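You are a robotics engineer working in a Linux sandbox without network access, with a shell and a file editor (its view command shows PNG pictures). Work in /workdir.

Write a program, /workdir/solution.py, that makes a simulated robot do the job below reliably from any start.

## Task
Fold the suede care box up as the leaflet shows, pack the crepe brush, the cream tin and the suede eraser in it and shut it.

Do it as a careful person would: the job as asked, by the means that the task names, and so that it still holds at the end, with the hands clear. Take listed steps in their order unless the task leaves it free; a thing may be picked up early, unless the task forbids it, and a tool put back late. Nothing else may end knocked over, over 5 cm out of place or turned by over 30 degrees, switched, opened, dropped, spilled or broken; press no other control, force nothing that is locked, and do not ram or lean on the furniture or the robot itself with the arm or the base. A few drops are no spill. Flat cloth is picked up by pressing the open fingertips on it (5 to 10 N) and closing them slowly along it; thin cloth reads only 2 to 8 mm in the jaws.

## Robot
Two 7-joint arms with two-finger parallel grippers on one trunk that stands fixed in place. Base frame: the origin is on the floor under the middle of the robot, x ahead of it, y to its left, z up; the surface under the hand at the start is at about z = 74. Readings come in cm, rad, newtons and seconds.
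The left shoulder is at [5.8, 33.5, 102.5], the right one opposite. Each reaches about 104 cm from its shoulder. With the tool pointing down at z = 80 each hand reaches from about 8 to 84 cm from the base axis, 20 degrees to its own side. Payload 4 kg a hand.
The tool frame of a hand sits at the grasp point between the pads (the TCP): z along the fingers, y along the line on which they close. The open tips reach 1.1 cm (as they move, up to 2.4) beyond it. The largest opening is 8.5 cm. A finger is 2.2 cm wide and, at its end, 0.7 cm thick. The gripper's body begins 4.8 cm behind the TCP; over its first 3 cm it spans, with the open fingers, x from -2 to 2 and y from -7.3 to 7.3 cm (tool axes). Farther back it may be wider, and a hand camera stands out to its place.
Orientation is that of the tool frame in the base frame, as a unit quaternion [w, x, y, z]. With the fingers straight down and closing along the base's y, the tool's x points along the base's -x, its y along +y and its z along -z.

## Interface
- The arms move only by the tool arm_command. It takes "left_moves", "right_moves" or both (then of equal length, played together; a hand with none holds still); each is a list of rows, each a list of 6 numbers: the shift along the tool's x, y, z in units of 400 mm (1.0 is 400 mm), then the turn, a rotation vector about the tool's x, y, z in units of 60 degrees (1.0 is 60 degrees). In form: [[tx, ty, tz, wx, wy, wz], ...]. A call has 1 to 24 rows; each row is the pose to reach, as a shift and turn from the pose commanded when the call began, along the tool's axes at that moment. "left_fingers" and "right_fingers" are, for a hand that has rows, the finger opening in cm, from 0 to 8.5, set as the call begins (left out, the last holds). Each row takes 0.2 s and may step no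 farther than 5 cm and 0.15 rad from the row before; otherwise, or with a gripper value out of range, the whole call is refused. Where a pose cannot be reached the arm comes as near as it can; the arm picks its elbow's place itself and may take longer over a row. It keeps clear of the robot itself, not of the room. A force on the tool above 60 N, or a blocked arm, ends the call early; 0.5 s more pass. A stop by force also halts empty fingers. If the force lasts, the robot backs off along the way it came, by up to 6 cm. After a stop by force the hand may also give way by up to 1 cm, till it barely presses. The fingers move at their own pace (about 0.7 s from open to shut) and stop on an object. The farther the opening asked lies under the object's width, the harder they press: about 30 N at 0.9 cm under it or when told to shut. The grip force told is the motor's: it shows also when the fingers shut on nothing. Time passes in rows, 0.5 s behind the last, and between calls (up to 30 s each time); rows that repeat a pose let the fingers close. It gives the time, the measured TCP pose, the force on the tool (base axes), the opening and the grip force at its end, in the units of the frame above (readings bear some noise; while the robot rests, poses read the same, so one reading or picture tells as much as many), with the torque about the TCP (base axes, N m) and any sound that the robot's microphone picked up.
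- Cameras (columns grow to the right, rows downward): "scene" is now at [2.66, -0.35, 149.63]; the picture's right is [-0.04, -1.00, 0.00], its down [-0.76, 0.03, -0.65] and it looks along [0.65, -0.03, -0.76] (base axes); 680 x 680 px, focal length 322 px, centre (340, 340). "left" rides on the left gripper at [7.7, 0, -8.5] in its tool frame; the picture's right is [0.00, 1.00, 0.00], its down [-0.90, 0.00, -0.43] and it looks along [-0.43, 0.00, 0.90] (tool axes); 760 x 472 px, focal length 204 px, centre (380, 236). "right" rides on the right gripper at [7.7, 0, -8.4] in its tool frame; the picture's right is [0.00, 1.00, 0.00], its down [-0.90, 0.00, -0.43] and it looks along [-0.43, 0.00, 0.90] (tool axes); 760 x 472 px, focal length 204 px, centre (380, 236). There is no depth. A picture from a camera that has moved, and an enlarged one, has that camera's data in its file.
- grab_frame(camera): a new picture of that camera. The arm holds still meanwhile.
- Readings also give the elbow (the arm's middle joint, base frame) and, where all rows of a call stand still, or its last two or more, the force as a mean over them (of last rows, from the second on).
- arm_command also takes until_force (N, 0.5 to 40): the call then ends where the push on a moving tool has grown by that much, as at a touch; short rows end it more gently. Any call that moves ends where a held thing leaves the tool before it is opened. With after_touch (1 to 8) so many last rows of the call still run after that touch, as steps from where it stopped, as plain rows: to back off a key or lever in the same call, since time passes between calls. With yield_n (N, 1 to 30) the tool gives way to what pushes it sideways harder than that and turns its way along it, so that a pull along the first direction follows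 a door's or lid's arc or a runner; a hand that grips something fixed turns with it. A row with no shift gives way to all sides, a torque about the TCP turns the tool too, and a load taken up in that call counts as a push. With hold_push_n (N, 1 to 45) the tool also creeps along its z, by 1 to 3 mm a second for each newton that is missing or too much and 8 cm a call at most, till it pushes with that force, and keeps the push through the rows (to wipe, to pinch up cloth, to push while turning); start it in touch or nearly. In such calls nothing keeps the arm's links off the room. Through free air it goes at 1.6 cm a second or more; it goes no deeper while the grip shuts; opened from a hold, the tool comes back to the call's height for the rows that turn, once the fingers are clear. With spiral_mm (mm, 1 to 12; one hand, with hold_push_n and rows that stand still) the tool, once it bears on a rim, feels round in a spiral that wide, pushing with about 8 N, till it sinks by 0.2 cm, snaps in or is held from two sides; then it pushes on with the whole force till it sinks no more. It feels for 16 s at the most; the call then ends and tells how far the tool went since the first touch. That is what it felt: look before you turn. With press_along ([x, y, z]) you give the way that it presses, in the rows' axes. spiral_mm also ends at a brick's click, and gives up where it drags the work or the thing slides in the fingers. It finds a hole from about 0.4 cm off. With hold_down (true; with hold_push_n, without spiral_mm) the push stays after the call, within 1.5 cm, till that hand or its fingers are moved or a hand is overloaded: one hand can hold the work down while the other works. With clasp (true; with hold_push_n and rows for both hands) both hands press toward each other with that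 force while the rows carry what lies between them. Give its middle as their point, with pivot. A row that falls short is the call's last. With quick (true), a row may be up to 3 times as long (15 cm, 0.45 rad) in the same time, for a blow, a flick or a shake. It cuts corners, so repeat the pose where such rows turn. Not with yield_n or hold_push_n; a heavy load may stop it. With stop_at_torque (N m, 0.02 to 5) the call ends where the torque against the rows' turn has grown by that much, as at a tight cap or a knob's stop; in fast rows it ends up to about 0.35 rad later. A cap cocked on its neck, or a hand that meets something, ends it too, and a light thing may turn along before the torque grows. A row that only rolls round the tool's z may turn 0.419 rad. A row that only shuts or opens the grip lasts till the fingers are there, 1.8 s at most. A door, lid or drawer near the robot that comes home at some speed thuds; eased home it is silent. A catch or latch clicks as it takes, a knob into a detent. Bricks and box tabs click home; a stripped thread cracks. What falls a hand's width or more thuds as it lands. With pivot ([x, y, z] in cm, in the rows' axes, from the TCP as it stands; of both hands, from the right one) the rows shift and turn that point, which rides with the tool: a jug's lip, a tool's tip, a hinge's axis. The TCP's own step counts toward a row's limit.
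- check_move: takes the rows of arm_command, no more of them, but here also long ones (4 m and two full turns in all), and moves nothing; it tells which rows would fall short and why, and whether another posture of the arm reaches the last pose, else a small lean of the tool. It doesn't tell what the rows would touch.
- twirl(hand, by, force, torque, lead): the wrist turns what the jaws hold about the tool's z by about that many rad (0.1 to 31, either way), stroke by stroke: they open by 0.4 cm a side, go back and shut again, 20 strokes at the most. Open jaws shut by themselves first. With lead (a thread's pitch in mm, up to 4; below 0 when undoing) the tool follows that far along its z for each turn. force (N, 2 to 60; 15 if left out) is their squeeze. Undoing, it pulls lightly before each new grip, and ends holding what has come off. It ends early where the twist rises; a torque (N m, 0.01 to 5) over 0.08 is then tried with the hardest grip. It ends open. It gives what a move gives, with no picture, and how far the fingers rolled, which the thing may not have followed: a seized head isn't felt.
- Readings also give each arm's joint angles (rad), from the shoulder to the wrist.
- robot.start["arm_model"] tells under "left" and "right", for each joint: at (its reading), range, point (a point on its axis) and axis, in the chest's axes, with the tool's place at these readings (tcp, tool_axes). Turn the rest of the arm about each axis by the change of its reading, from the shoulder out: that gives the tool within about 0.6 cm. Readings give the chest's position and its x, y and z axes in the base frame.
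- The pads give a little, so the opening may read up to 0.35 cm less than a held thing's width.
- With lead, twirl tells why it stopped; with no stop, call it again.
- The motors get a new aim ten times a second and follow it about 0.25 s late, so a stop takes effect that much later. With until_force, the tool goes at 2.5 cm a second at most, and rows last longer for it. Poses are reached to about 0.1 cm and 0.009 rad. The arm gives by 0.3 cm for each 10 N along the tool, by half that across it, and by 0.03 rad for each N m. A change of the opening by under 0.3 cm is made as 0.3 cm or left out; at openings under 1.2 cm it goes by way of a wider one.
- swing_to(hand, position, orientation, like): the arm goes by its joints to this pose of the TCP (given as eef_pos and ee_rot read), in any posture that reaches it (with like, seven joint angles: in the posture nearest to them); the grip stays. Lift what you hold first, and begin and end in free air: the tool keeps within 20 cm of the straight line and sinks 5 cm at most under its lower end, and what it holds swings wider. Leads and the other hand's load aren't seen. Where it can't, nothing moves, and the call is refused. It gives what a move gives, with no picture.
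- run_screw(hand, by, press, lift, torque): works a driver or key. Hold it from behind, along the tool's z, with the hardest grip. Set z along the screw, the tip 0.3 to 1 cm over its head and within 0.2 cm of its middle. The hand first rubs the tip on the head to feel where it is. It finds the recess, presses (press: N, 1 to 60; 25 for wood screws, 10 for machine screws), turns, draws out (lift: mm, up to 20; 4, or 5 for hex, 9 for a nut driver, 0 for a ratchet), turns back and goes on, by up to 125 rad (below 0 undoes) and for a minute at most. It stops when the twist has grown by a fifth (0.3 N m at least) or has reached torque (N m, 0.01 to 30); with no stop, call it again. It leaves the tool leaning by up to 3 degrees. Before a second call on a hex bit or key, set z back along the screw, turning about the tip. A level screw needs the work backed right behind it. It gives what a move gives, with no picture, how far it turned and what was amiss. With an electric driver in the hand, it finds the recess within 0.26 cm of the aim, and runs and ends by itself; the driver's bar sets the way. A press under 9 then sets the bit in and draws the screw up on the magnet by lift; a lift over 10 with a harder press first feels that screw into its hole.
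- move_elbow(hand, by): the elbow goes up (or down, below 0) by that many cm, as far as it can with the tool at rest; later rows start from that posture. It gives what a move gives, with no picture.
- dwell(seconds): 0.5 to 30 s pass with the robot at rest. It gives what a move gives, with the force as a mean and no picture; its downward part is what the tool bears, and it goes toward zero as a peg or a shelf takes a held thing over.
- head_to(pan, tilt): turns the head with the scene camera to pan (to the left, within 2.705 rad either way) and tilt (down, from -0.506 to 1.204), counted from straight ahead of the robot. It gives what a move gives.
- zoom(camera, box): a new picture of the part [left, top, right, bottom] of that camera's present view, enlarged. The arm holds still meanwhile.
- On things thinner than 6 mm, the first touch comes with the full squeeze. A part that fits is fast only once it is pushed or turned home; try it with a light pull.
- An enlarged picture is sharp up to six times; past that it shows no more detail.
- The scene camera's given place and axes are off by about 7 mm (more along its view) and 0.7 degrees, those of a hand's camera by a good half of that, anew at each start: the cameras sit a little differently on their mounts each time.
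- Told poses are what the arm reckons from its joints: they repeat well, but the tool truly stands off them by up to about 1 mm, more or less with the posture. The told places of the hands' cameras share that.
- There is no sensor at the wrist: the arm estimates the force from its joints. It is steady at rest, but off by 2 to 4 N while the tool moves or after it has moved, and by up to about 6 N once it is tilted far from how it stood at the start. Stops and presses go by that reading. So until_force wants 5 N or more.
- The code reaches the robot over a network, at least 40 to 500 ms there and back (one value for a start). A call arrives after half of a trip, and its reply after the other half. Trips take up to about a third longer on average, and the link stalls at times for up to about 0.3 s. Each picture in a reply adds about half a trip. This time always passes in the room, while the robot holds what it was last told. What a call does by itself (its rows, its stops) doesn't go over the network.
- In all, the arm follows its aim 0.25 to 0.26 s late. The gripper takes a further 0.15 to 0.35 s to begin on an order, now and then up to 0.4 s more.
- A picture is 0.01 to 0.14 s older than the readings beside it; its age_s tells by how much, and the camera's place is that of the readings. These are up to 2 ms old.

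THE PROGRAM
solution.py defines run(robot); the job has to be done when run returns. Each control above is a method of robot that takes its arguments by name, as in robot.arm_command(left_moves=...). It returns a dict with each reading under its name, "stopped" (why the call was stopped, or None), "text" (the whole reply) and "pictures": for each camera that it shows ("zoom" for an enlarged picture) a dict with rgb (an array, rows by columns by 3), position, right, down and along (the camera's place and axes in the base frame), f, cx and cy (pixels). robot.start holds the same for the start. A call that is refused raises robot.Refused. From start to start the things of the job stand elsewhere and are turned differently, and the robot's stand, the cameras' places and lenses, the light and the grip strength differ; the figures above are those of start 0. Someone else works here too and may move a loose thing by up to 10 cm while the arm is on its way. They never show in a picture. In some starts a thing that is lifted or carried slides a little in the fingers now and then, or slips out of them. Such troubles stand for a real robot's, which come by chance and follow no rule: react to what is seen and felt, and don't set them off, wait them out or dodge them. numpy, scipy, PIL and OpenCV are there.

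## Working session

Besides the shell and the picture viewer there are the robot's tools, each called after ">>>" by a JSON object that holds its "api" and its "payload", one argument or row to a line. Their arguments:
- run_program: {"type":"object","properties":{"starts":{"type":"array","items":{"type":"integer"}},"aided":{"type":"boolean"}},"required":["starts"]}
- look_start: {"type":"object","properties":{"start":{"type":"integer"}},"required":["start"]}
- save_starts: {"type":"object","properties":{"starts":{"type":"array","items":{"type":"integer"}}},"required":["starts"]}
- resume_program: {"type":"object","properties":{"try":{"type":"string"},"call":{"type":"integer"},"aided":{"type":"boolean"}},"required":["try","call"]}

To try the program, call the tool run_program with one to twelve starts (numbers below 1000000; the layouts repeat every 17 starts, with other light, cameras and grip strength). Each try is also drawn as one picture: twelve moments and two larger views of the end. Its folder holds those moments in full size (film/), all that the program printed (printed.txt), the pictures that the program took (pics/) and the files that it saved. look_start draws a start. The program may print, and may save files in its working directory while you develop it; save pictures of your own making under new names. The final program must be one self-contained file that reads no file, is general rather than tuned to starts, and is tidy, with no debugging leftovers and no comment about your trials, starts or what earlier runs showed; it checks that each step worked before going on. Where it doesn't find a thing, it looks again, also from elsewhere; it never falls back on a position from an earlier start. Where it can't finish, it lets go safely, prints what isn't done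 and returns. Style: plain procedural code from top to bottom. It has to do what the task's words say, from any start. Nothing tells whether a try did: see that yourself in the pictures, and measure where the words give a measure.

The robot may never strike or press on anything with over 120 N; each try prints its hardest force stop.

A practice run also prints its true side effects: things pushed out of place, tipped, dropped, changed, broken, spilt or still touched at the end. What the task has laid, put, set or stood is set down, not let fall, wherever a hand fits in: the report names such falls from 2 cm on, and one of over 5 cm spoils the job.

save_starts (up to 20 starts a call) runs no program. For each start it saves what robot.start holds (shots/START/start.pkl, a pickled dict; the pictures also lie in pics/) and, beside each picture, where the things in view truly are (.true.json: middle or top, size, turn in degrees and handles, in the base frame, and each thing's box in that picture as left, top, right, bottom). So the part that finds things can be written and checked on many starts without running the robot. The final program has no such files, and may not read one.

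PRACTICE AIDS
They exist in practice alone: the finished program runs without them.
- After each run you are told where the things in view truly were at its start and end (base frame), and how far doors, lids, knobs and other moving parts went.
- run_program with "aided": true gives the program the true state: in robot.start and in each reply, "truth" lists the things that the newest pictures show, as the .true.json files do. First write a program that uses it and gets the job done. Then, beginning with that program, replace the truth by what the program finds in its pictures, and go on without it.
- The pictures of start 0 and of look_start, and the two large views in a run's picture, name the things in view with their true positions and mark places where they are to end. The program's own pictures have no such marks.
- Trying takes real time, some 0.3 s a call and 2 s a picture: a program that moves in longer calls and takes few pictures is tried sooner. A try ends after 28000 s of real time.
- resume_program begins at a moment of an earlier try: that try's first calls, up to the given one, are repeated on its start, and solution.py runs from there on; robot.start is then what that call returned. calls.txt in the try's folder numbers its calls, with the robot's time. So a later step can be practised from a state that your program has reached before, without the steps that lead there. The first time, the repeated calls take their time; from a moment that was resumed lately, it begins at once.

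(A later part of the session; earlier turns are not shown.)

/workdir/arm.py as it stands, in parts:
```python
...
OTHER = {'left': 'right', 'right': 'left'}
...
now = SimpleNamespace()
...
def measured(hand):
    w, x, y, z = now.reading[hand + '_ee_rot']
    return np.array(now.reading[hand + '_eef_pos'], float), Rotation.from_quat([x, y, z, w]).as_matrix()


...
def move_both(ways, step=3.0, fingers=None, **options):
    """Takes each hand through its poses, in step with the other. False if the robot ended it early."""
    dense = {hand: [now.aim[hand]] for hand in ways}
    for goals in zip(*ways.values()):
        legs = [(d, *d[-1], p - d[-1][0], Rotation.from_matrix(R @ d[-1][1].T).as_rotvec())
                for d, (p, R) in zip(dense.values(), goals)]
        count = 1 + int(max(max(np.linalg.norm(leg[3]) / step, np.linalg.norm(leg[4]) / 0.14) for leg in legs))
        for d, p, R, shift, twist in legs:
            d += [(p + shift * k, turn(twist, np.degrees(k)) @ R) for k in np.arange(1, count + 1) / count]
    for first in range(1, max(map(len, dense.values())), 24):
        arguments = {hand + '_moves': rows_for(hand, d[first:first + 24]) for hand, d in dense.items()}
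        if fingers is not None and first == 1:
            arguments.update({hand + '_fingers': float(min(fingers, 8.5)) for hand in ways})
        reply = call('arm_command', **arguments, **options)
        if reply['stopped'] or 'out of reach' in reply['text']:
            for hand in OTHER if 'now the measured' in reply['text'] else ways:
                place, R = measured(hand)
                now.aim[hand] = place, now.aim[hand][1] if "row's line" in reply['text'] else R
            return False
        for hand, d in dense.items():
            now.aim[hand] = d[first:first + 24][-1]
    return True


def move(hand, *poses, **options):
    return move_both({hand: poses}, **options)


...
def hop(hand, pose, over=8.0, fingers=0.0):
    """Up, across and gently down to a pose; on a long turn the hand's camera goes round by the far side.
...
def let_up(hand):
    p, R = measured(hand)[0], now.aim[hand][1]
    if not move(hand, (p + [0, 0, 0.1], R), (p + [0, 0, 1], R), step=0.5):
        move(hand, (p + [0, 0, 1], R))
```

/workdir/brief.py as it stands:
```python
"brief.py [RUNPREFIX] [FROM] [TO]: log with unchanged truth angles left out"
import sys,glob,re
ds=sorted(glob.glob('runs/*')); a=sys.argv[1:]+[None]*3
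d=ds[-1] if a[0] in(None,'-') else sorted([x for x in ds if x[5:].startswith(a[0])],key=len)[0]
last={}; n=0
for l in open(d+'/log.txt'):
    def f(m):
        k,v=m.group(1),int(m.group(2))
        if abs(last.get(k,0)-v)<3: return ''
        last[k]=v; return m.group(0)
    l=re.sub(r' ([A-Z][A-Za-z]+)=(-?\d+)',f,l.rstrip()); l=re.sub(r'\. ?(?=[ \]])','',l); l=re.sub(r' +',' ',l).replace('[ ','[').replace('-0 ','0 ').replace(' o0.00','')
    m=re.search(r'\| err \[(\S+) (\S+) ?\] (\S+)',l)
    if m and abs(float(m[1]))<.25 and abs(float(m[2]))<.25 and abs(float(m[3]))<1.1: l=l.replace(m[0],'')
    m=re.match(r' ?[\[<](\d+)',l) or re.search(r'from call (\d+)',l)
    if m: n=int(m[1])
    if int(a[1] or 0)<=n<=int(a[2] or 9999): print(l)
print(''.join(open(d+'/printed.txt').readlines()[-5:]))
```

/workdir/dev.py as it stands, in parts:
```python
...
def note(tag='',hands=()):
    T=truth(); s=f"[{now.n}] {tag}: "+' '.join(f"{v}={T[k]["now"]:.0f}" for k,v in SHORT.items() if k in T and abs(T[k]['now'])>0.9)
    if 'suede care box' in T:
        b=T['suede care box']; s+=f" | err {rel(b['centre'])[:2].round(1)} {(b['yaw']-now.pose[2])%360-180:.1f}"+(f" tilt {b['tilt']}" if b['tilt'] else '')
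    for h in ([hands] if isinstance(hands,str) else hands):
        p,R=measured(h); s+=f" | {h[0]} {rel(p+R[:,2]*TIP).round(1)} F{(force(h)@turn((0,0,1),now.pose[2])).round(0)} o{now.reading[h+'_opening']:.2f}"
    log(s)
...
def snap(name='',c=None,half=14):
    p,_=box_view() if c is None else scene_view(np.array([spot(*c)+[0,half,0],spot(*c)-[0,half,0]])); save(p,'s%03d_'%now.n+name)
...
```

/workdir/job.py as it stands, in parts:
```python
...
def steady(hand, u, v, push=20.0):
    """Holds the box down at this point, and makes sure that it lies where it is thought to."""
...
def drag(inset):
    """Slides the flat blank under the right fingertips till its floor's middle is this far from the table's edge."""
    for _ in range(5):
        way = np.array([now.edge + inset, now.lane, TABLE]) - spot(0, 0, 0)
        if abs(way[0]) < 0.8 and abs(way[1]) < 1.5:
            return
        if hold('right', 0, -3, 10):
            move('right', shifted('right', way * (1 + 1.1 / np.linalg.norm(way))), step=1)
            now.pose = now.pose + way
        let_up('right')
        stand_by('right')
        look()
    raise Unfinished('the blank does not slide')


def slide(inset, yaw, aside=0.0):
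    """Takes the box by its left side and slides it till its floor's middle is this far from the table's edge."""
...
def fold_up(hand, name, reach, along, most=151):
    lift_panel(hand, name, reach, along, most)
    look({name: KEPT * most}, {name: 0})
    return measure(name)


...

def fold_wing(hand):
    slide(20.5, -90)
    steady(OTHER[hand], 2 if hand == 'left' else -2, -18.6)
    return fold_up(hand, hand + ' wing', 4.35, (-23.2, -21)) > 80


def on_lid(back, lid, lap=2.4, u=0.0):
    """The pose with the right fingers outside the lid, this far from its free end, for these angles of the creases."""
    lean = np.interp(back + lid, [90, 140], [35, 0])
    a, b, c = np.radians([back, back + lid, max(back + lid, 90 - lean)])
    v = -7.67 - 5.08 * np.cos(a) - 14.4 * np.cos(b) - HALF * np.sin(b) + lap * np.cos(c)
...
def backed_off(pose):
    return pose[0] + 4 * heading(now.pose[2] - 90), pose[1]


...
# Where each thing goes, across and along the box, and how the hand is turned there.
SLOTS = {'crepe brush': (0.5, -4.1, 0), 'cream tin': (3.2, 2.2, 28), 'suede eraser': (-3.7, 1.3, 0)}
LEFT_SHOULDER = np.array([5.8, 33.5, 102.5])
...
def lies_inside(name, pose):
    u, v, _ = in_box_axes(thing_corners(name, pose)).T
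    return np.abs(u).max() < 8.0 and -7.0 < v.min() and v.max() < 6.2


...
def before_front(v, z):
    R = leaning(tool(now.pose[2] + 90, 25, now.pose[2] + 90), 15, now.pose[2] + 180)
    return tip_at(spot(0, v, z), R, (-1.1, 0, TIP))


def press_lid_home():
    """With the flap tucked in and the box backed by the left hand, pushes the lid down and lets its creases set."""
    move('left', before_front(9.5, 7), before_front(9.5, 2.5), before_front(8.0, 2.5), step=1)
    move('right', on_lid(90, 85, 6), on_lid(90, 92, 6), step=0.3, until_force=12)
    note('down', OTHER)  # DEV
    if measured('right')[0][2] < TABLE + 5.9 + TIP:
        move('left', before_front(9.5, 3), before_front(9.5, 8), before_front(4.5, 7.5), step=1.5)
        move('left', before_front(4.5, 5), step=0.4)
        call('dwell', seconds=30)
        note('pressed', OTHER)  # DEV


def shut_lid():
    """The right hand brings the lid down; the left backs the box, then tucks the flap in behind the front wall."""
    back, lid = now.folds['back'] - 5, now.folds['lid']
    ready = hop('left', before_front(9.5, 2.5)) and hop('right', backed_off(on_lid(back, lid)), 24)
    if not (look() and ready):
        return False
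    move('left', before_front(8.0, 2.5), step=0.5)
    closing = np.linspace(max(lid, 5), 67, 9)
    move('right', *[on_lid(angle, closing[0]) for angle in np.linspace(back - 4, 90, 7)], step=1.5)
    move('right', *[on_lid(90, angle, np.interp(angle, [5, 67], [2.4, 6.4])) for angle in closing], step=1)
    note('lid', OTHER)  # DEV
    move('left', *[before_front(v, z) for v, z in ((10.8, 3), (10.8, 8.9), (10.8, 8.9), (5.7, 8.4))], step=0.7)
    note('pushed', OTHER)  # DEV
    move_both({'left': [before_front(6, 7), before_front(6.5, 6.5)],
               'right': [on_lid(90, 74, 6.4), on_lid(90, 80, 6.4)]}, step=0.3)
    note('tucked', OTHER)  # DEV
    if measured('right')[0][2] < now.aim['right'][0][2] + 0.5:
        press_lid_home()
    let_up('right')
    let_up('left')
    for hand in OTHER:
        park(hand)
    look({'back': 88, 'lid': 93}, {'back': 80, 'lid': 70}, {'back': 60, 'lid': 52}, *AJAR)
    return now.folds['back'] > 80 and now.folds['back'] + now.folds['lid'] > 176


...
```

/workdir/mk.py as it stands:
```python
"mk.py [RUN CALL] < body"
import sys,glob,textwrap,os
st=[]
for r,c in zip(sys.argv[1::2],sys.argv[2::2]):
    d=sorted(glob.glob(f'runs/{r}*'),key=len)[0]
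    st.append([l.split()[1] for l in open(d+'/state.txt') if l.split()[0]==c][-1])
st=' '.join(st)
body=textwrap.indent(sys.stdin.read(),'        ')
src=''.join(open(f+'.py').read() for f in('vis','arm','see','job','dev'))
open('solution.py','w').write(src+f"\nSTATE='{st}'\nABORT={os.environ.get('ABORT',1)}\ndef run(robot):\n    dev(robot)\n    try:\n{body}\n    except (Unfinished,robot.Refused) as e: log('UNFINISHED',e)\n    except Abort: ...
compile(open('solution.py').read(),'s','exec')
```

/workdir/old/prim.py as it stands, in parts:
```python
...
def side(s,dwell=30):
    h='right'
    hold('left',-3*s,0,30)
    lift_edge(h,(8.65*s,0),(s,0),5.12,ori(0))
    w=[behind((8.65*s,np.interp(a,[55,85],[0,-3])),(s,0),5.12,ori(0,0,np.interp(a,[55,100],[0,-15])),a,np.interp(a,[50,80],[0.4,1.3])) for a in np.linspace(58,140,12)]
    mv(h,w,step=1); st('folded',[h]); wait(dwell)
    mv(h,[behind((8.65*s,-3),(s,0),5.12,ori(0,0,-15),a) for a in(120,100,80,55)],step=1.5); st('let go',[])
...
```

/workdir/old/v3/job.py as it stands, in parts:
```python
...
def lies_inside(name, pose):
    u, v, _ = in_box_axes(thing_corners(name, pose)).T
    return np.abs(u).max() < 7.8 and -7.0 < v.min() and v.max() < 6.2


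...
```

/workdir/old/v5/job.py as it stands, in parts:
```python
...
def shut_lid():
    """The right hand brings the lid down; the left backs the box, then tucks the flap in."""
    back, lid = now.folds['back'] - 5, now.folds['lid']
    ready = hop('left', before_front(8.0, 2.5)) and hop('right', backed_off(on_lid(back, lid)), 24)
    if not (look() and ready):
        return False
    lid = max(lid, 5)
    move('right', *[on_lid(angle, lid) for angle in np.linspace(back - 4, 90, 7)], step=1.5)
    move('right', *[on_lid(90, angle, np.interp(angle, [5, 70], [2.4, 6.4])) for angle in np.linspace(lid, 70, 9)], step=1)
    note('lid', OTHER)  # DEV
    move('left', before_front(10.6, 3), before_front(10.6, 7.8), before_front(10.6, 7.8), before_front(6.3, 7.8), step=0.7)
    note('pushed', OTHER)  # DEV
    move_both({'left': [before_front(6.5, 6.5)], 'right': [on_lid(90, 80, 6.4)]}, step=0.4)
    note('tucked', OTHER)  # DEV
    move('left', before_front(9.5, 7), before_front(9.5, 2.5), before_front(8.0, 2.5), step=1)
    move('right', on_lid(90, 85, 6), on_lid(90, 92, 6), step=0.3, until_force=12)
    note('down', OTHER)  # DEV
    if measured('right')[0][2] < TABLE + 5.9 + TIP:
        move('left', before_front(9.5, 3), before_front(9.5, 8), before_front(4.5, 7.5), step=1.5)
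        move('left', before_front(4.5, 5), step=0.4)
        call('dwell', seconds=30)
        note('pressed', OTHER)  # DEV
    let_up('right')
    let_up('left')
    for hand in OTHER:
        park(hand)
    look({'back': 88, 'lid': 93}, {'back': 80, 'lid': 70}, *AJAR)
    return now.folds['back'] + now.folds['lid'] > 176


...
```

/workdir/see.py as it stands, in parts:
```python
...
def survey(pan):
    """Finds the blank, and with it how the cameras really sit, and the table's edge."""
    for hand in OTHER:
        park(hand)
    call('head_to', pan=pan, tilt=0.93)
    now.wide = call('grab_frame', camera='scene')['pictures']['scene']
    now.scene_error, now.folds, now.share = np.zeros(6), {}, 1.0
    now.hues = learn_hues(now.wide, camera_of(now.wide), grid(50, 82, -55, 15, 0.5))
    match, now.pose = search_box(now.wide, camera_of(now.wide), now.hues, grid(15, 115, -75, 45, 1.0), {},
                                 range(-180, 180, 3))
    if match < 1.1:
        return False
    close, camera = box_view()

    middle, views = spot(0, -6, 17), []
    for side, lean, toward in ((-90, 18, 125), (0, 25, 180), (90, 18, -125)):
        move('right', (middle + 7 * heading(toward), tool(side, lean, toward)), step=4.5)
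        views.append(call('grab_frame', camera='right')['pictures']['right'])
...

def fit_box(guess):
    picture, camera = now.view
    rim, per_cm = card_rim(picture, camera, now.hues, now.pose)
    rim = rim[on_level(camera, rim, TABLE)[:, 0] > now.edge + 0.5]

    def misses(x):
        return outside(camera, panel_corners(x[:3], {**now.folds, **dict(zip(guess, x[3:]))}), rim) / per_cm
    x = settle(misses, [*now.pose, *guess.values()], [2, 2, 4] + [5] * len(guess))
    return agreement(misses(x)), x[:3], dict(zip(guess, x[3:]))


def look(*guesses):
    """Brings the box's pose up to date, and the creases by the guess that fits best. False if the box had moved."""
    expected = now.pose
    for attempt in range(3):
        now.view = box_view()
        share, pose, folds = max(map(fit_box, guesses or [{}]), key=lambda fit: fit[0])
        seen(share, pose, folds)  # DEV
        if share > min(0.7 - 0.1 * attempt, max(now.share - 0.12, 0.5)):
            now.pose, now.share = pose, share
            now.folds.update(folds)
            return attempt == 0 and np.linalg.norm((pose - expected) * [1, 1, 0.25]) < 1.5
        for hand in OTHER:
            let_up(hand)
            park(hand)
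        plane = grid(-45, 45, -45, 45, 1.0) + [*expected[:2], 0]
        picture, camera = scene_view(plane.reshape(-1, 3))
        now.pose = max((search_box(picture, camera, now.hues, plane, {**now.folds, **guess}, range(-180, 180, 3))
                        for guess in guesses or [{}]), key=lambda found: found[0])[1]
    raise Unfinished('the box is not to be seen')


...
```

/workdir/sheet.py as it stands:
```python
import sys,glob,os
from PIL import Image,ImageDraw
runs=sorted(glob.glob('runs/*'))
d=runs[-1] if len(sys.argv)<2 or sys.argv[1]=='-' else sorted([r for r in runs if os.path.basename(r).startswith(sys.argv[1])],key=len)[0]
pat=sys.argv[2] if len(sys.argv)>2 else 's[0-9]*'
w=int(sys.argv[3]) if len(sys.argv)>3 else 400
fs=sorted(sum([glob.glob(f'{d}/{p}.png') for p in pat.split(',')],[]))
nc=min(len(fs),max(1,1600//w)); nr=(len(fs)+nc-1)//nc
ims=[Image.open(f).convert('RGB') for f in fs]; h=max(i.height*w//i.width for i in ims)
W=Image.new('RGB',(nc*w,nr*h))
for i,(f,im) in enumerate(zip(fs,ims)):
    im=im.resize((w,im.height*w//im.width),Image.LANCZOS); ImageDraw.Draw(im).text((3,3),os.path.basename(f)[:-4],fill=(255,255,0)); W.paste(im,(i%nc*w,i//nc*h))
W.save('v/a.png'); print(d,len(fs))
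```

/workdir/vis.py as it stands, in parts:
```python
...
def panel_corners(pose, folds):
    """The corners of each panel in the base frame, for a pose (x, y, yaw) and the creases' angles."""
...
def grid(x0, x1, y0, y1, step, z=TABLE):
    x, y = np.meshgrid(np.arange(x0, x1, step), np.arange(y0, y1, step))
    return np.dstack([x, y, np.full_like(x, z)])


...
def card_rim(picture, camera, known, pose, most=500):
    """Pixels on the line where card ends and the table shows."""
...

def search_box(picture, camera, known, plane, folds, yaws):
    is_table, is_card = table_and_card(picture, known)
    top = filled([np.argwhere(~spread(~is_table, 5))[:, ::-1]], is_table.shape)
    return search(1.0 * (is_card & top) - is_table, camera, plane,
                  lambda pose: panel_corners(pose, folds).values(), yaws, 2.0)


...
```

```bash
cd /workdir && python3 odd.py 061_start{34,35,37,38,39,40,41,42,44,45,47} | grep -vE '(tin|eraser) 0\.' | cut -c1-120; python3 brief.py 061_start46 | sed -n '/## 18/,$p' | cut -c1-150; grep -h -E 'pushed|tucked' runs/061_start{34,38,41,45}/log.txt | cut -c1-130; python3 sheet.py 061_start46 's4[6-9]*look,s5*look' 400
```

```text
===== runs/061_start34
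## 15 pack the crepe brush (from call 383)
[405] crepe brush 1.48 [56.3 -15.5 159] rel[1.6 -4.2]
## 17 pack the suede eraser (from call 425)
 <440> stopped in row 14 (left hand): the force on the tool changed by as much as was asked; the commanded pose now lies
## 19 shut the lid (from call 451)
ALL DONE
===== runs/061_start35
## 15 pack the crepe brush (from call 383)
[405] crepe brush 1.39 [56.5 -27.9 156] rel[2.2 -4.4]
## 17 pack the suede eraser (from call 425)
[446] suede eraser 1.35 [53.4 -20.6 156] rel[-3.6 1]
## 18 get all three things to lie inside (from call 446)
[448] crepe brush 1.46 [56.2 -27.7 156] rel[1.8 -4.3]
[452] suede eraser 1.36 [53.4 -20.6 156] rel[-3.6 1]
## 19 shut the lid (from call 452)
ALL DONE
===== runs/061_start37
## 1 fold the first side up (from call 16)
[25] look 1.00 d[1.7 0.5 3] :
## 19 shut the lid (from call 454)
ALL DONE
===== runs/061_start38
## 15 pack the crepe brush (from call 368)
[379] nudged [-4 5 0]: | l [11.7 33.8 3.4] F[2 -2 7]
 <394> stopped in row 9 (left hand): the held thing left the tool; the commanded pose is now the measured one
 <409> stopped in row 4 (left hand): the held thing left the tool; the commanded pose is now the measured one
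## 15 pack the crepe brush (from call 428) RETRY
[432] crepe brush 1.48 [60.5 -14.9 159] rel[0.9 -3.9]
## 17 pack the suede eraser (from call 452)
 <464> stopped in row 5 (left hand): the held thing left the tool; the commanded pose is now the measured one
 <482> stopped in row 14 (left hand): the force on the tool changed by as much as was asked; the commanded pose now lies
[487] suede eraser 1.49 [59.2 -8.3 156] rel[-3.2 1.6]
## 18 get all three things to lie inside (from call 487)
[489] crepe brush 1.49 [60.2 -14.8 159] rel[0.5 -3.9]
## 19 shut the lid (from call 493)
ALL DONE
===== runs/061_start39
## 1 fold the first side up (from call 16)
[25] look 1.00 d[2.7 0.7 -1.4] :
## 15 pack the crepe brush (from call 386)
[408] crepe brush 1.46 [57.1 -23.3 156] rel[2.6 -4.1]
## 18 get all three things to lie inside (from call 449)
[451] crepe brush 1.49 [57.1 -23.3 156] rel[2.5 -4.1]
## 19 shut the lid (from call 455)
ALL DONE
===== runs/061_start40
## 1 fold the first side up (from call 16)
[26] look 1.00 d[0.6 2 -1] :
## 15 pack the crepe brush (from call 390)
[412] crepe brush 1.48 [56.7 -21.2 159] rel[1.9 -4]
## 17 pack the suede eraser (from call 432)
[442] nudged [-2 3 0]: | l [15 25.7 2.4] F[-2 -1 7]
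## 18 get all three things to lie inside (from call 478)
[480] crepe brush 1.49 [56.5 -21.1 159] rel[1.6 -4]
## 19 shut the lid (from call 484)
ALL DONE
===== runs/061_start41
## 15 pack the crepe brush (from call 370)
[381] nudged [-11 5 0]: | l [1.4 44.8 3.3] F[2 -1 5]
 <396> stopped in row 5 (left hand): the held thing left the tool; the commanded pose is now the measured one
[419] crepe brush 1.43 [61 -15.2 159] rel[1.3 -3.9]
## 18 get all three things to lie inside (from call 459)
[461] crepe brush 1.45 [61.1 -15.2 159] rel[1.4 -3.9]
## 19 shut the lid (from call 465)
ALL DONE
===== runs/061_start42
## 1 fold the first side up (from call 16)
[26] look 0.95 d[1.6 -0.4 3.1] :
## 15 pack the crepe brush (from call 388)
[410] crepe brush 1.49 [55.7 -22.3 159] rel[0.9 -4.2]
## 17 pack the suede eraser (from call 430)
[451] suede eraser 1.41 [53.8 -15.6 153] rel[-3.6 1.1]
## 18 get all three things to lie inside (from call 451)
[453] crepe brush 1.48 [56.2 -22.6 156] rel[1.5 -4.3]
[457] suede eraser 1.41 [53.8 -15.6 153] rel[-3.6 1.1]
## 19 shut the lid (from call 457)
ALL DONE
===== runs/061_start44
## 15 pack the crepe brush (from call 386)
[408] crepe brush 1.49 [55.7 -15 159] rel[0.9 -4]
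## 16 pack the cream tin (from call 408)
## 19 shut the lid (from call 454)
ALL DONE
===== runs/061_start45
## 15 pack the crepe brush (from call 375)
[397] crepe brush 1.49 [61.1 -18.1 159] rel[1.2 -4.1]
## 19 shut the lid (from call 443)
ALL DONE
===== runs/061_start47
## 15 pack the crepe brush (from call 383)
[406] crepe brush 1.47 [55.7 -26.3 156] rel[1.3 -4.4]
## 19 shut the lid (from call 452)
ALL DONE
## 18 get all three things to lie inside (from call 469)
[470] look 1.00 d[0 0 -0] :
[471] crepe brush 1.42 [61.3 -15.3 159] rel[1.3 -4]
[472] look 1.00 d[0 0 -0] :
[473] cream tin 1.76 [66.5 -10.6 87] rel[4 2.5]
[474] look 1.00 d[0 0 0] :
[475] suede eraser 1.49 [59.5 -8.5 156] rel[-3.2 1.4]
## 19 shut the lid (from call 475)
[481] look 1.00 d[0 0 -0] :
 <484> stopped in row 17 (right hand): the force on the tool passed its limit at 62 N (the readings are from after the stop); the commanded pose is no
[484] lid: | l [0.3 9.5 2] F[1 3 1] | r [0.5 -2.2 12.2] F[-1 -4 3]
[485] pushed: | l [0.1 6.7 7.9] F[0 2 0] | r [0.5 -2.1 12.2] F[-1 -1 3]
[486] tucked: | l [0.1 7.5 6.1] F[0 1 1] | r [1 -1.2 9.9] F[-6 -19 51]
[493] look 0.96 d[3.1 5.6 1.4] back=45 lid=22:
## 19 shut the lid (from call 493) RETRY
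[498] look 0.94 d[0 0 -0] :
[501] lid: | l [0.1 9.4 2.1] F[2 5 -0] | r [0.4 -1.9 12.1] F[-10 -22 51]
[502] pushed: | l [0.2 6.7 8] F[1 2 0] | r [0.8 -1.9 11.6] F[-3 -15 42]
[503] tucked: | l [0.1 7.6 6] F[-1 4 -0] | r [0.8 -1.2 9.6] F[-2 -14 38]
[510] look 0.67 d[2.3 4.5 2.2] back=48 lid=23:
[514] look 0.60 d[0.5 0.9 14.5] back=60 lid=112:
[522] look 0.59 d[0.5 0.9 14.5] back=61 lid=112:
## 19 shut the lid (from call 522) RETRY RETRY
 <525> right hand out of reach, approached as far as the arm can: row 22 (row 22: joint 4 at its end (1 is at the shoulder); short by 1.0 cm and 0.017
 <528> right hand out of reach, approached as far as the arm can: row 22 (row 22: joint 4 at its end (1 is at the shoulder); short by 1.0 cm and 0.017
[531] look 0.52 d[-0.3 -0.7 0] :
## 19 shut the lid (from call 531) RETRY RETRY RETRY
 <534> right hand out of reach, approached as far as the arm can: row 22 (row 22: joint 4 at its end (1 is at the shoulder); short by 0.4 cm and 0.0 r
 <537> right hand out of reach, approached as far as the arm can: row 22 (row 22: joint 4 at its end (1 is at the shoulder); short by 0.4 cm and 0.0 r
[540] look 0.58 d[0.3 0.7 -0] :
GAVE UP

[461] pushed:  | l [0.2 6.8 7.9] F[ 2.  3. -0.] o0.00 | r [-0.1 -1.4  8.7] F[ 0. -2.  2.] o0.00
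[462] tucked:  | l [0.2 7.6 6. ] F[0. 2. 0.] o0.00 | r [-0.  -0.9  7. ] F[ 1. -1.  6.] o0.00
[503] pushed:  | l [0.1 6.8 7.8] F[2. 2. 0.] o0.00 | r [-0.1 -1.5  8.5] F[ 1. -2.  5.] o0.00
[504] tucked:  | l [0.1 7.6 5.9] F[ 2.  2. -0.] o0.00 | r [-0.1 -0.9  7. ] F[-1. -2.  7.] o0.00
[475] pushed:  | l [0.2 6.8 7.9] F[ 0.  3. -0.] o0.00 | r [-0.1 -1.6  8.6] F[-2. -3.  3.] o0.00
[476] tucked:  | l [0.1 7.5 5.9] F[-2.  4.  0.] o0.00 | r [-0.1 -1.   7. ] F[-2. -3.  5.] o0.00
[453] pushed:  | l [0.1 6.9 7.9] F[-2.  5.  0.] o0.00 | r [-0.  -1.5  8.6] F[ 1. -3.  2.] o0.00
[454] tucked:  | l [0.1 7.6 5.9] F[-1.  3.  1.] o0.00 | r [-0.  -0.9  7. ] F[-0. -2.  6.] o0.00
runs/061_start46 12
```

View /workdir/v/a.png

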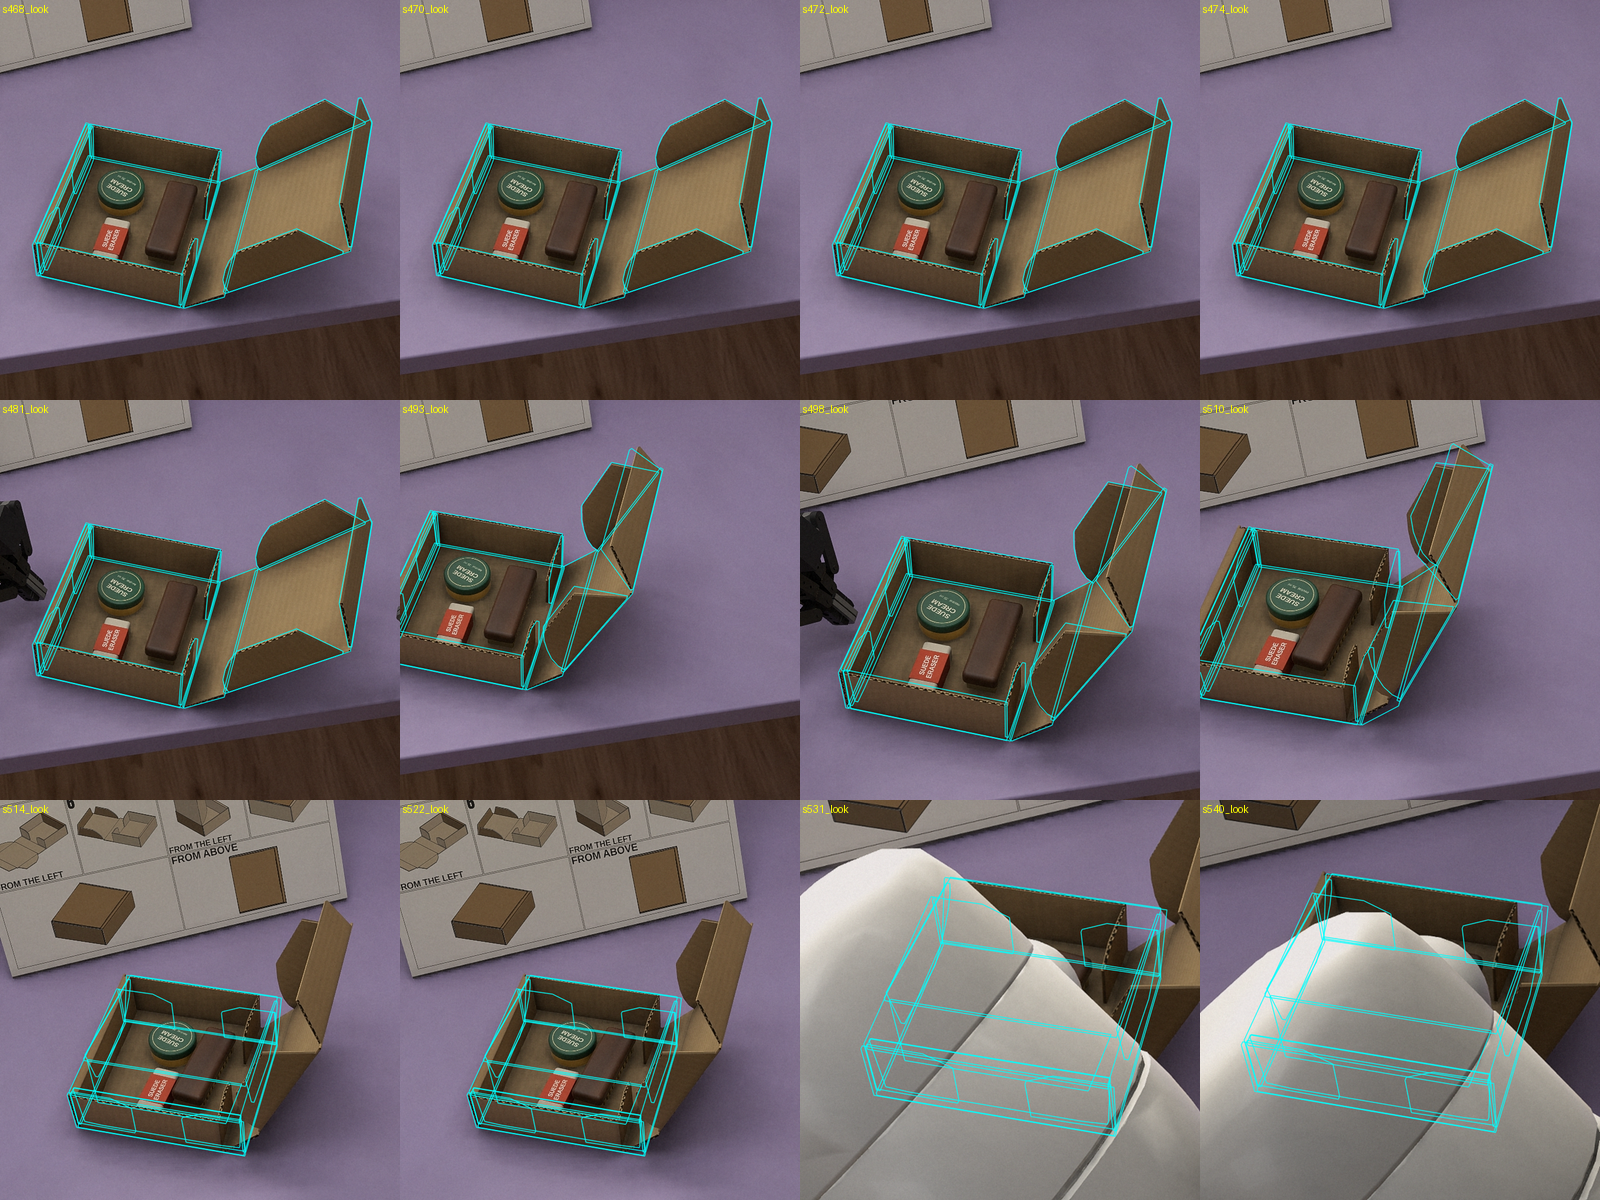

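```bash
cd /workdir && for d in runs/061_* runs/057_*; do echo $d $(grep -hE '^ +(left|right) (wing|side)|^ +flap' $d/log.txt | awk '{print $(NF-1)}') '|' $(sed -n '/## 9/,/## 11/p' $d/log.txt | grep -hE '^ +(left|right) back ear' | awk '{print $(NF-1)}'); done
cat > /tmp/body.py <<'E'
back, lid = now.folds['back'] - 5, now.folds['lid']
hop('left', before_front(9.5, 2.5)); hop('right', backed_off(on_lid(back, lid)), 24); look()
move('left', before_front(8.0, 2.5), step=0.5)
move('right', *[on_lid(angle, 5) for angle in np.linspace(back - 4, 90, 7)], step=1.5); note('up',OTHER)
for angle in (12,18,24,30,36,42,48):
    move('right', on_lid(90, angle, np.interp(angle, [5, 67], [2.4, 6.4])), step=1); note(f'a{angle}','right')
    if angle in(18,30,42): snap(f'a{angle}',(0,-4,6),10)
E
ABORT=0 python3 mk.py 061_start46 475 < /tmp/body.py
```

```text
runs/061_start34 87 90 70 90 91 | 87 90
runs/061_start35 86 88 67 90 88 | 85 91
runs/061_start37 86 89 68 90 90 | 89 91
runs/061_start38 86 89 69 87 90 | 92 90
runs/061_start39 87 88 69 89 87 | 91 94
runs/061_start40 88 91 70 88 90 | 90 93
runs/061_start41 86 89 66 89 91 | 89 91
runs/061_start42 88 88 69 90 89 | 89 95
runs/061_start44 86 91 67 88 90 | 88 90
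runs/061_start45 87 88 68 89 88 | 88 92
runs/061_start46 87 90 68 88 89 | 89 89
runs/061_start47 86 89 66 89 87 | 85 91
runs/057_start19 87 88 66 90 90 | 88 93
runs/057_start26 87 88 66 89 89 | 87 93
runs/057_start29 86 89 66 89 90 | 87 93
runs/057_start31 88 89 71 91 90 | 92 93
runs/057_start32 88 89 68 90 90 | 86 91
runs/057_start33 87 89 71 87 88 | 88 92
```

>>> {"api": "resume_program", "payload": {
  "try": "061_start46",
  "call": 475,
  "aided": true
}}

```text
start 46: the program ran to its end; ended at 1254 s after 18 calls; force stops 0; side effects: care box front is still touched; care box lid is still touched; picture: runs/062_start46/film.png
truly, at the start (base frame, cm): suede care box middle [64.5, 4.1, 74.1], turned 179.0 degrees; crepe brush middle [79.9, 33.8, 75.3], turned 84.0 degrees; suede care box inside top [64.5, 3.9, 74.3], turned 179.0 degrees; cream tin middle [71.2, 30.6, 75.1], turned 43.0 degrees; suede eraser middle [62.8, 28.5, 74.9], turned -54.0 degrees; suede care box inner wall middle [64.9, 20.1, 74.1], turned to -0.0 degrees (shut 90.0, open 0.0); suede care box right front ear middle [53.5, 14.6, 74.1], turned to -0.0 degrees (shut 90.0, open 0.0); suede care box right back ear middle [53.1, -5.8, 74.1], turned to 0.0 degrees (shut 90.0, open 0.0); suede care box wall top middle [64.8, 17.2, 74.1], turned to -0.0 degrees (shut 90.0, open 0.0); suede care box right side middle [53.3, 4.4, 74.1], turned to -0.0 degrees (shut 90.0, open 0.0); suede care box right lid wing middle [53.9, -15.9, 74.1], turned to 0.0 degrees (shut 90.0, open 0.0); suede care box front wall middle [64.7, 14.3, 74.1], turned to -0.0 degrees (shut 90.0, open 0.0); suede care box back wall middle [64.3, -6.1, 74.1], turned to -0.0 degrees (shut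 90.0, open 0.0); suede care box lid middle [64.0, -15.8, 74.1], turned to 0.0 degrees (shut 90.0, open 0.0); suede care box left front ear middle [75.9, 14.1, 74.1], turned to -0.0 degrees (shut 90.0, open 0.0)
truly, at the end (base frame, cm): suede care box middle [62.1, -11.0, 74.1], turned 155.0 degrees; crepe brush middle [60.8, -14.9, 75.6], turned 155.0 degrees; suede care box inside top [62.0, -11.1, 74.3], turned 155.0 degrees; cream tin middle [66.2, -10.1, 75.4], turned 46.0 degrees; suede eraser middle [59.3, -8.1, 75.2], turned -24.0 degrees; suede care box front wall middle [65.3, -4.0, 76.7], turned to 89.5 degrees (shut 90.0, open 0.0); suede care box wall top middle [65.2, -4.3, 79.2], turned to 92.0 degrees (shut 90.0, open 0.0); suede care box inner wall middle [65.0, -4.6, 76.7], turned to 87.2 degrees (shut 90.0, open 0.0); suede care box lid middle [60.9, -13.6, 84.7], turned to 40.2 degrees (shut 90.0, open 0.0); suede care box right front ear middle [60.0, -2.0, 76.6], turned to 89.6 degrees (shut 90.0, open 0.0); suede care box lid flap middle [63.7, -7.6, 89.4], turned to 68.6 degrees (shut 90.0, open 0.0); suede care box left front ear middle [70.4, -6.7, 76.7], turned to 89.6 degrees (shut 90.0, open 0.0); suede care box right lid wing middle [54.0, -8.7, 83.6], turned to 87.1 degrees (shut 90.0, open 0.0); suede care box left lid wing middle [69.1, -15.5, 83.6], turned to 88.4 degrees (shut 90.0, open 0.0); suede care box right side middle [54.3, -7.4, 76.7], turned to 91.1 degrees (shut 90.0, open 0.0); suede care box back wall middle [58.9, -17.9, 76.7], turned to 90.7 degrees (shut 90.0, open 0.0)
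truly, parts that move: suede care box inner wall turns from 90 (shut) to 0 (open) degrees: -0 at the start, -0 to 109.3 on the way, 87.2 at the end; suede care box right front ear turns from 90 (shut) to 0 (open) degrees: -0 at the start, -27.9 to 143 on the way, 89.6 at the end; suede care box right back ear turns from 90 (shut) to 0 (open) degrees: 0 at the start, -27.9 to 156.6 on the way, 93.3 at the end; suede care box wall top turns from 90 (shut) to 0 (open) degrees: -0 at the start, -0 to 98 on the way, 92 at the end; suede care box right side turns from 90 (shut) to 0 (open) degrees: -0 at the start, -0 to 146.7 on the way, 91.1 at the end; suede care box right lid wing turns from 90 (shut) to 0 (open) degrees: 0 at the start, 0 to 146.8 on the way, 87.1 at the end; suede care box front wall turns from 90 (shut) to 0 (open) degrees: -0 at the start, -0 to 91 on the way, 89.5 at the end; suede care box back wall turns from 90 (shut) to 0 (open) degrees: -0 at the start, -1.4 to 90.7 on the way, 90.7 at the end
```

```bash
cd /workdir && cut -c1-190 runs/062*/log.txt; python3 sheet.py - 's*_a*' 530
```

```text
[481] look 1.00 d[-0. -0.  0.] : SL=91 SR=90 FEL=90 FER=90 FW=90 WT=92 IW=87 Flap=69 WL=88 WR=88 | err [-0. -0.] 0.1
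[483] up: SL=91 SR=90 FEL=90 FER=90 FW=90 WT=92 IW=87 Lid=6 Flap=69 WL=88 WR=88 | err [-0. -0.] 0.1 | l [0.1 9.  2. ] F[-1.  2.  1.] o0.00 | r [-0.  -7.7 16.7] F[-0. -0. -1.] o0.00
[484] a12: SL=91 SR=90 FEL=90 FER=90 FW=90 WT=92 IW=87 Lid=10 Flap=69 WL=88 WR=88 | err [0.  0.1] 0.1 | r [ 0.  -6.5 16.1] F[-1. -1. -2.] o0.00
[485] a18: SL=91 SR=90 FEL=90 FER=90 FW=90 WT=92 IW=87 Lid=16 Flap=69 WL=88 WR=88 | err [0.  0.2] 0.1 | r [ 0.  -5.5 15.5] F[-1. -1. -0.] o0.00
[487] a24: SL=91 SR=90 FEL=90 FER=90 FW=90 WT=92 IW=87 Lid=22 Flap=69 WL=88 WR=88 | err [0.1 0.1] 0.1 | r [ 0.1 -4.6 14.8] F[ 0. -3. -1.] o0.00
[488] a30: SL=91 SR=90 FEL=90 FER=90 FW=90 WT=92 IW=87 Lid=28 Flap=69 WL=88 WR=88 | err [0.1 0.1] 0.1 | r [-0.  -3.7 14.1] F[-1.  0.  1.] o0.00
[490] a36: SL=91 SR=90 FEL=90 FER=90 FW=90 WT=92 IW=87 Lid=34 Flap=69 WL=88 WR=88 | err [0.1 0.1] 0.1 | r [ 0.  -3.1 13.3] F[ 1. -2.  2.] o0.00
[491] a42: SL=91 FEL=90 FER=90 FW=90 WT=92 IW=87 BW=91 Lid=40 Flap=69 WL=88 WR=88 | err [0.1 0.1] 0.1 | r [ 0.  -2.5 12.4] F[-1. -2.  2.] o0.00
[493] a48: SL=91 FEL=90 FER=90 FW=90 WT=92 IW=87 BW=91 Lid=40 Flap=69 WL=87 WR=88 | err [0.2 0.3] 0.1 | r [ 0.1 -2.3 12.4] F[-3. -9. 14.] o0.00
runs/062_start46 3
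```

View /workdir/v/a.png

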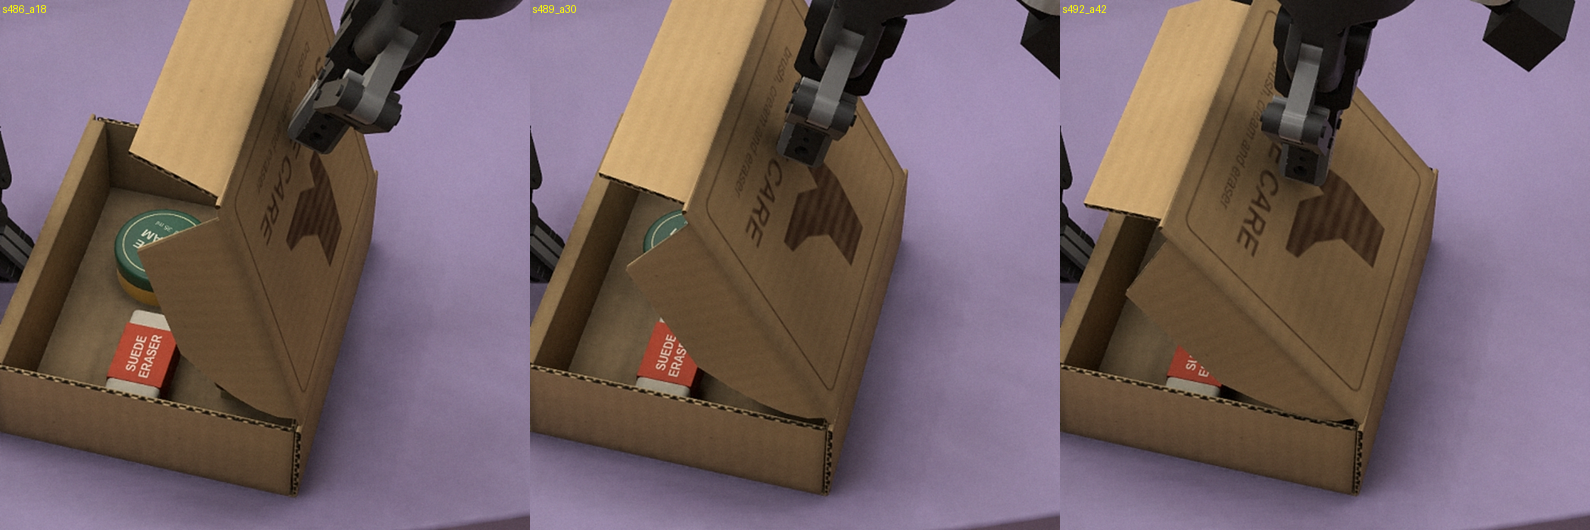

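```bash
cd /workdir && python3 - <<'E'
s=open('job.py').read()
s=s.replace('''def fold_wing(hand):
    slide(20.5, -90)
    steady(OTHER[hand], 2 if hand == 'left' else -2, -18.6)
    return fold_up(hand, hand + ' wing', 4.35, (-23.2, -21)) > 80
''','''def fold_wing(hand):
    """Folds a wing over till it rests a little past square; one that leans out would land on the box's side."""
    slide(20.5, -90)
    for most in (160, 163, 166):
        steady(OTHER[hand], 2 if hand == 'left' else -2, -18.6)
        angle = fold_up(hand, hand + ' wing', 4.35, (-23.2, -21), most)
        if not 60 < angle < 93:
            break
    return angle > 89
''')
s=s.replace("'crepe brush': (0.5, -4.1, 0)","'crepe brush': (-0.5, -4.1, 0)").replace("np.abs(u).max() < 8.0","np.abs(u).max() < 7.8")
a=s.index("def press_lid_home():")
s=s[:a]+'''def tuck_flap():
    """Pushes the flap in past square and lowers the lid till the flap is behind the front wall. False if it catches."""
    move('left', *[before_front(v, z) for v, z in ((10.8, 3), (10.8, 8.9), (10.8, 8.9), (5.7, 8.4))], step=0.7)
    note('pushed', OTHER)  # DEV
    move_both({'left': [before_front(6, 7), before_front(6.5, 6.5)],
               'right': [on_lid(90, 74, 6.4), on_lid(90, 80, 6.4)]}, step=0.3)
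    note('tucked', OTHER)  # DEV
    return measured('right')[0][2] < on_lid(90, 80, 6.4)[0][2] + 0.5


'''+s[a:]
a=s.index("    move('right', *[on_lid(90, angle, np.interp(angle, [5, 67]"); b=s.index("    let_up('right')\n    let_up('left')\n    for hand in OTHER:")
s=s[:a]+'''    way_down = [on_lid(90, angle, np.interp(angle, [5, 67], [2.4, 6.4])) for angle in closing]
    if move('right', *way_down, step=1, until_force=18) and tuck_flap():
        press_lid_home()
'''+s[b:]
s=s.replace("    return now.folds['back'] > 80 and now.folds['back'] + now.folds['lid'] > 176","    return now.share > 0.8 and now.folds['back'] > 80 and now.folds['back'] + now.folds['lid'] > 176")
s=s.replace("the left backs the box, then tucks the flap in behind the front wall.","the left backs the box, then tucks the flap in.")
open('job.py','w').write(s)
s=open('arm.py').read()
s=s.replace('''                now.aim[hand] = place, now.aim[hand][1] if "row's line" in reply['text'] else R
''','''                unturned = "row's line" in reply['text'] and np.allclose(R, now.aim[hand][1], atol=0.03)
                now.aim[hand] = place, now.aim[hand][1] if unturned else R
''')
open('arm.py','w').write(s)
s=open('see.py').read()
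s=s.replace("def fit_box(guess):","def fit_box(start, guess):").replace("    rim, per_cm = card_rim(picture, camera, now.hues, now.pose)\n    rim = rim[on","    rim, per_cm = card_rim(picture, camera, now.hues, start)\n    rim = rim[on").replace("[*now.pose, *guess.values()]","[*start, *guess.values()]")
s=s.replace('''    expected = now.pose
''','''    guesses = guesses or [{}]
    expected, starts = now.pose, [now.pose] * len(guesses)
''').replace("map(fit_box, guesses or [{}])","map(fit_box, starts, guesses)")
s=s.replace('''        now.pose = max((search_box(picture, camera, now.hues, plane, {**now.folds, **guess}, range(-180, 180, 3))
                        for guess in guesses or [{}]), key=lambda found: found[0])[1]
''','''        matches, starts = zip(*(search_box(picture, camera, now.hues, plane, {**now.folds, **guess})
                                for guess in guesses))
        now.pose = starts[np.argmax(matches)]
''').replace('''grid(15, 115, -75, 45, 1.0), {},
                                 range(-180, 180, 3))''','''grid(15, 115, -75, 45, 1.0), {})''')
open('see.py','w').write(s)
s=open('vis.py').read()
s=s.replace("def search_box(picture, camera, known, plane, folds, yaws):","def search_box(picture, camera, known, plane, folds):").replace("panel_corners(pose, folds).values(), yaws, 2.0)","panel_corners(pose, folds).values(), range(-180, 180, 3), 2.0)")
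open('vis.py','w').write(s)
E
python3 brief.py 061_start38 388 420 | grep -E 'brush|held|stopped|heard|down' | cut -c1-110; python3 brief.py 061_start38 460 472 | grep -E 'eraser|held|stopped|heard|down'| cut -c1-110;  python3 brief.py 061_start41 390 404 | grep -E 'brush|held|stopped|heard|down'| cut -c1-110; grep '## 12' runs/061_start46/log.txt; N=$(grep '## 12' runs/061_start46/log.txt | grep -oE '[0-9]+\)' | tr -d ')'); ABORT=0 python3 mk.py 061_start46 $N <<< "steps(12)"
```

```text
[388] crepe brush 2.03 [85.4 15.4 165] rel[10.6 34.1]
[391] crepe brush 1.89 [85.4 15.4 165] rel[10.6 34.1]
[392] held: | l [10.8 34.1 0.7] F[1 -1 2] o3.40
 <394> stopped in row 9 (left hand): the held thing left the tool; the commanded pose is now the measured one
[399] crepe brush 1.72 [77.3 4.9 171] rel[7.7 21.2]
[403] crepe brush 2.01 [77.4 4.8 168] rel[7.8 21.1]
[406] crepe brush 1.88 [77.4 4.7 168] rel[7.8 21.1]
[407] held: | l [8.1 21.3 0.8] F[-1 0 2] o3.40
 <409> stopped in row 4 (left hand): the held thing left the tool; the commanded pose is now the measured one
[414] crepe brush 1.72 [74 -0.2 165] rel[6.8 15.2]
[418] crepe brush 1.97 [74.1 -0.3 162] rel[7 15.1]
[461] suede eraser 1.74 [54.2 20.5 45] rel[-19.9 25.5]
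[462] held: | l [-19.9 25.8 0.8] F[-1 0 -0] o2.59
 <464> stopped in row 5 (left hand): the held thing left the tool; the commanded pose is now the measured one
[469] suede eraser 1.70 [54.8 16.8 39] rel[-17.8 22.4]
[390] crepe brush 2.08 [80.1 29.1 51] rel[-0.2 44.3]
[393] crepe brush 2.05 [80.1 29.2 51] rel[-0.2 44.4]
[394] held: | l [-0.1 44.7 0.7] F[2 -3 1] o3.39
 <396> stopped in row 5 (left hand): the held thing left the tool; the commanded pose is now the measured one
[401] crepe brush 1.73 [77.9 25.3 42] rel[-0.5 39.9]
## 12 fold the left wing up (from call 311)
```

>>> {"api": "resume_program", "payload": {
  "try": "061_start46",
  "call": 311,
  "aided": true
}}

```text
start 46: the program ran to its end; ended at 1311 s after 188 calls; force stops 0; side effects: none; picture: runs/063_start46/film.png
truly, at the start (base frame, cm): suede care box middle [64.5, 4.1, 74.1], turned 179.0 degrees; crepe brush middle [79.9, 33.8, 75.3], turned 84.0 degrees; suede care box inside top [64.5, 3.9, 74.3], turned 179.0 degrees; cream tin middle [71.2, 30.6, 75.1], turned 43.0 degrees; suede eraser middle [62.8, 28.5, 74.9], turned -54.0 degrees; suede care box inner wall middle [64.9, 20.1, 74.1], turned to -0.0 degrees (shut 90.0, open 0.0); suede care box right front ear middle [53.5, 14.6, 74.1], turned to -0.0 degrees (shut 90.0, open 0.0); suede care box right back ear middle [53.1, -5.8, 74.1], turned to 0.0 degrees (shut 90.0, open 0.0); suede care box wall top middle [64.8, 17.2, 74.1], turned to -0.0 degrees (shut 90.0, open 0.0); suede care box right side middle [53.3, 4.4, 74.1], turned to -0.0 degrees (shut 90.0, open 0.0); suede care box right lid wing middle [53.9, -15.9, 74.1], turned to 0.0 degrees (shut 90.0, open 0.0); suede care box front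 wall middle [64.7, 14.3, 74.1], turned to -0.0 degrees (shut 90.0, open 0.0); suede care box back wall middle [64.3, -6.1, 74.1], turned to -0.0 degrees (shut 90.0, open 0.0); suede care box lid middle [64.0, -15.8, 74.1], turned to 0.0 degrees (shut 90.0, open 0.0); suede care box left front ear middle [75.9, 14.1, 74.1], turned to -0.0 degrees (shut 90.0, open 0.0)
truly, at the end (base frame, cm): suede care box middle [61.9, -11.0, 74.1], turned 155.0 degrees; suede eraser middle [59.0, -8.1, 75.2], turned -25.0 degrees; pincushion middle [64.0, -71.0, 75.5], turned -90.0 degrees
truly, parts that move: suede care box inner wall turns from 90 (shut) to 0 (open) degrees: -0 at the start, -0 to 109.3 on the way, 87.2 at the end; suede care box right front ear turns from 90 (shut) to 0 (open) degrees: -0 at the start, -27.9 to 143 on the way, 89.6 at the end; suede care box right back ear turns from 90 (shut) to 0 (open) degrees: 0 at the start, -27.9 to 156.6 on the way, 91.1 at the end; suede care box wall top turns from 90 (shut) to 0 (open) degrees: -0 at the start, -0 to 98 on the way, 92 at the end; suede care box right side turns from 90 (shut) to 0 (open) degrees: -0 at the start, -0 to 146.7 on the way, 91.1 at the end; suede care box right lid wing turns from 90 (shut) to 0 (open) degrees: 0 at the start, 0 to 157 on the way, 94.1 at the end; suede care box front wall turns from 90 (shut) to 0 (open) degrees: -0 at the start, -0 to 91 on the way, 89.5 at the end; suede care box back wall turns from 90 (shut) to 0 (open) degrees: -0 at the start, -1.4 to 90.6 on the way, 87.7 at the end
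```

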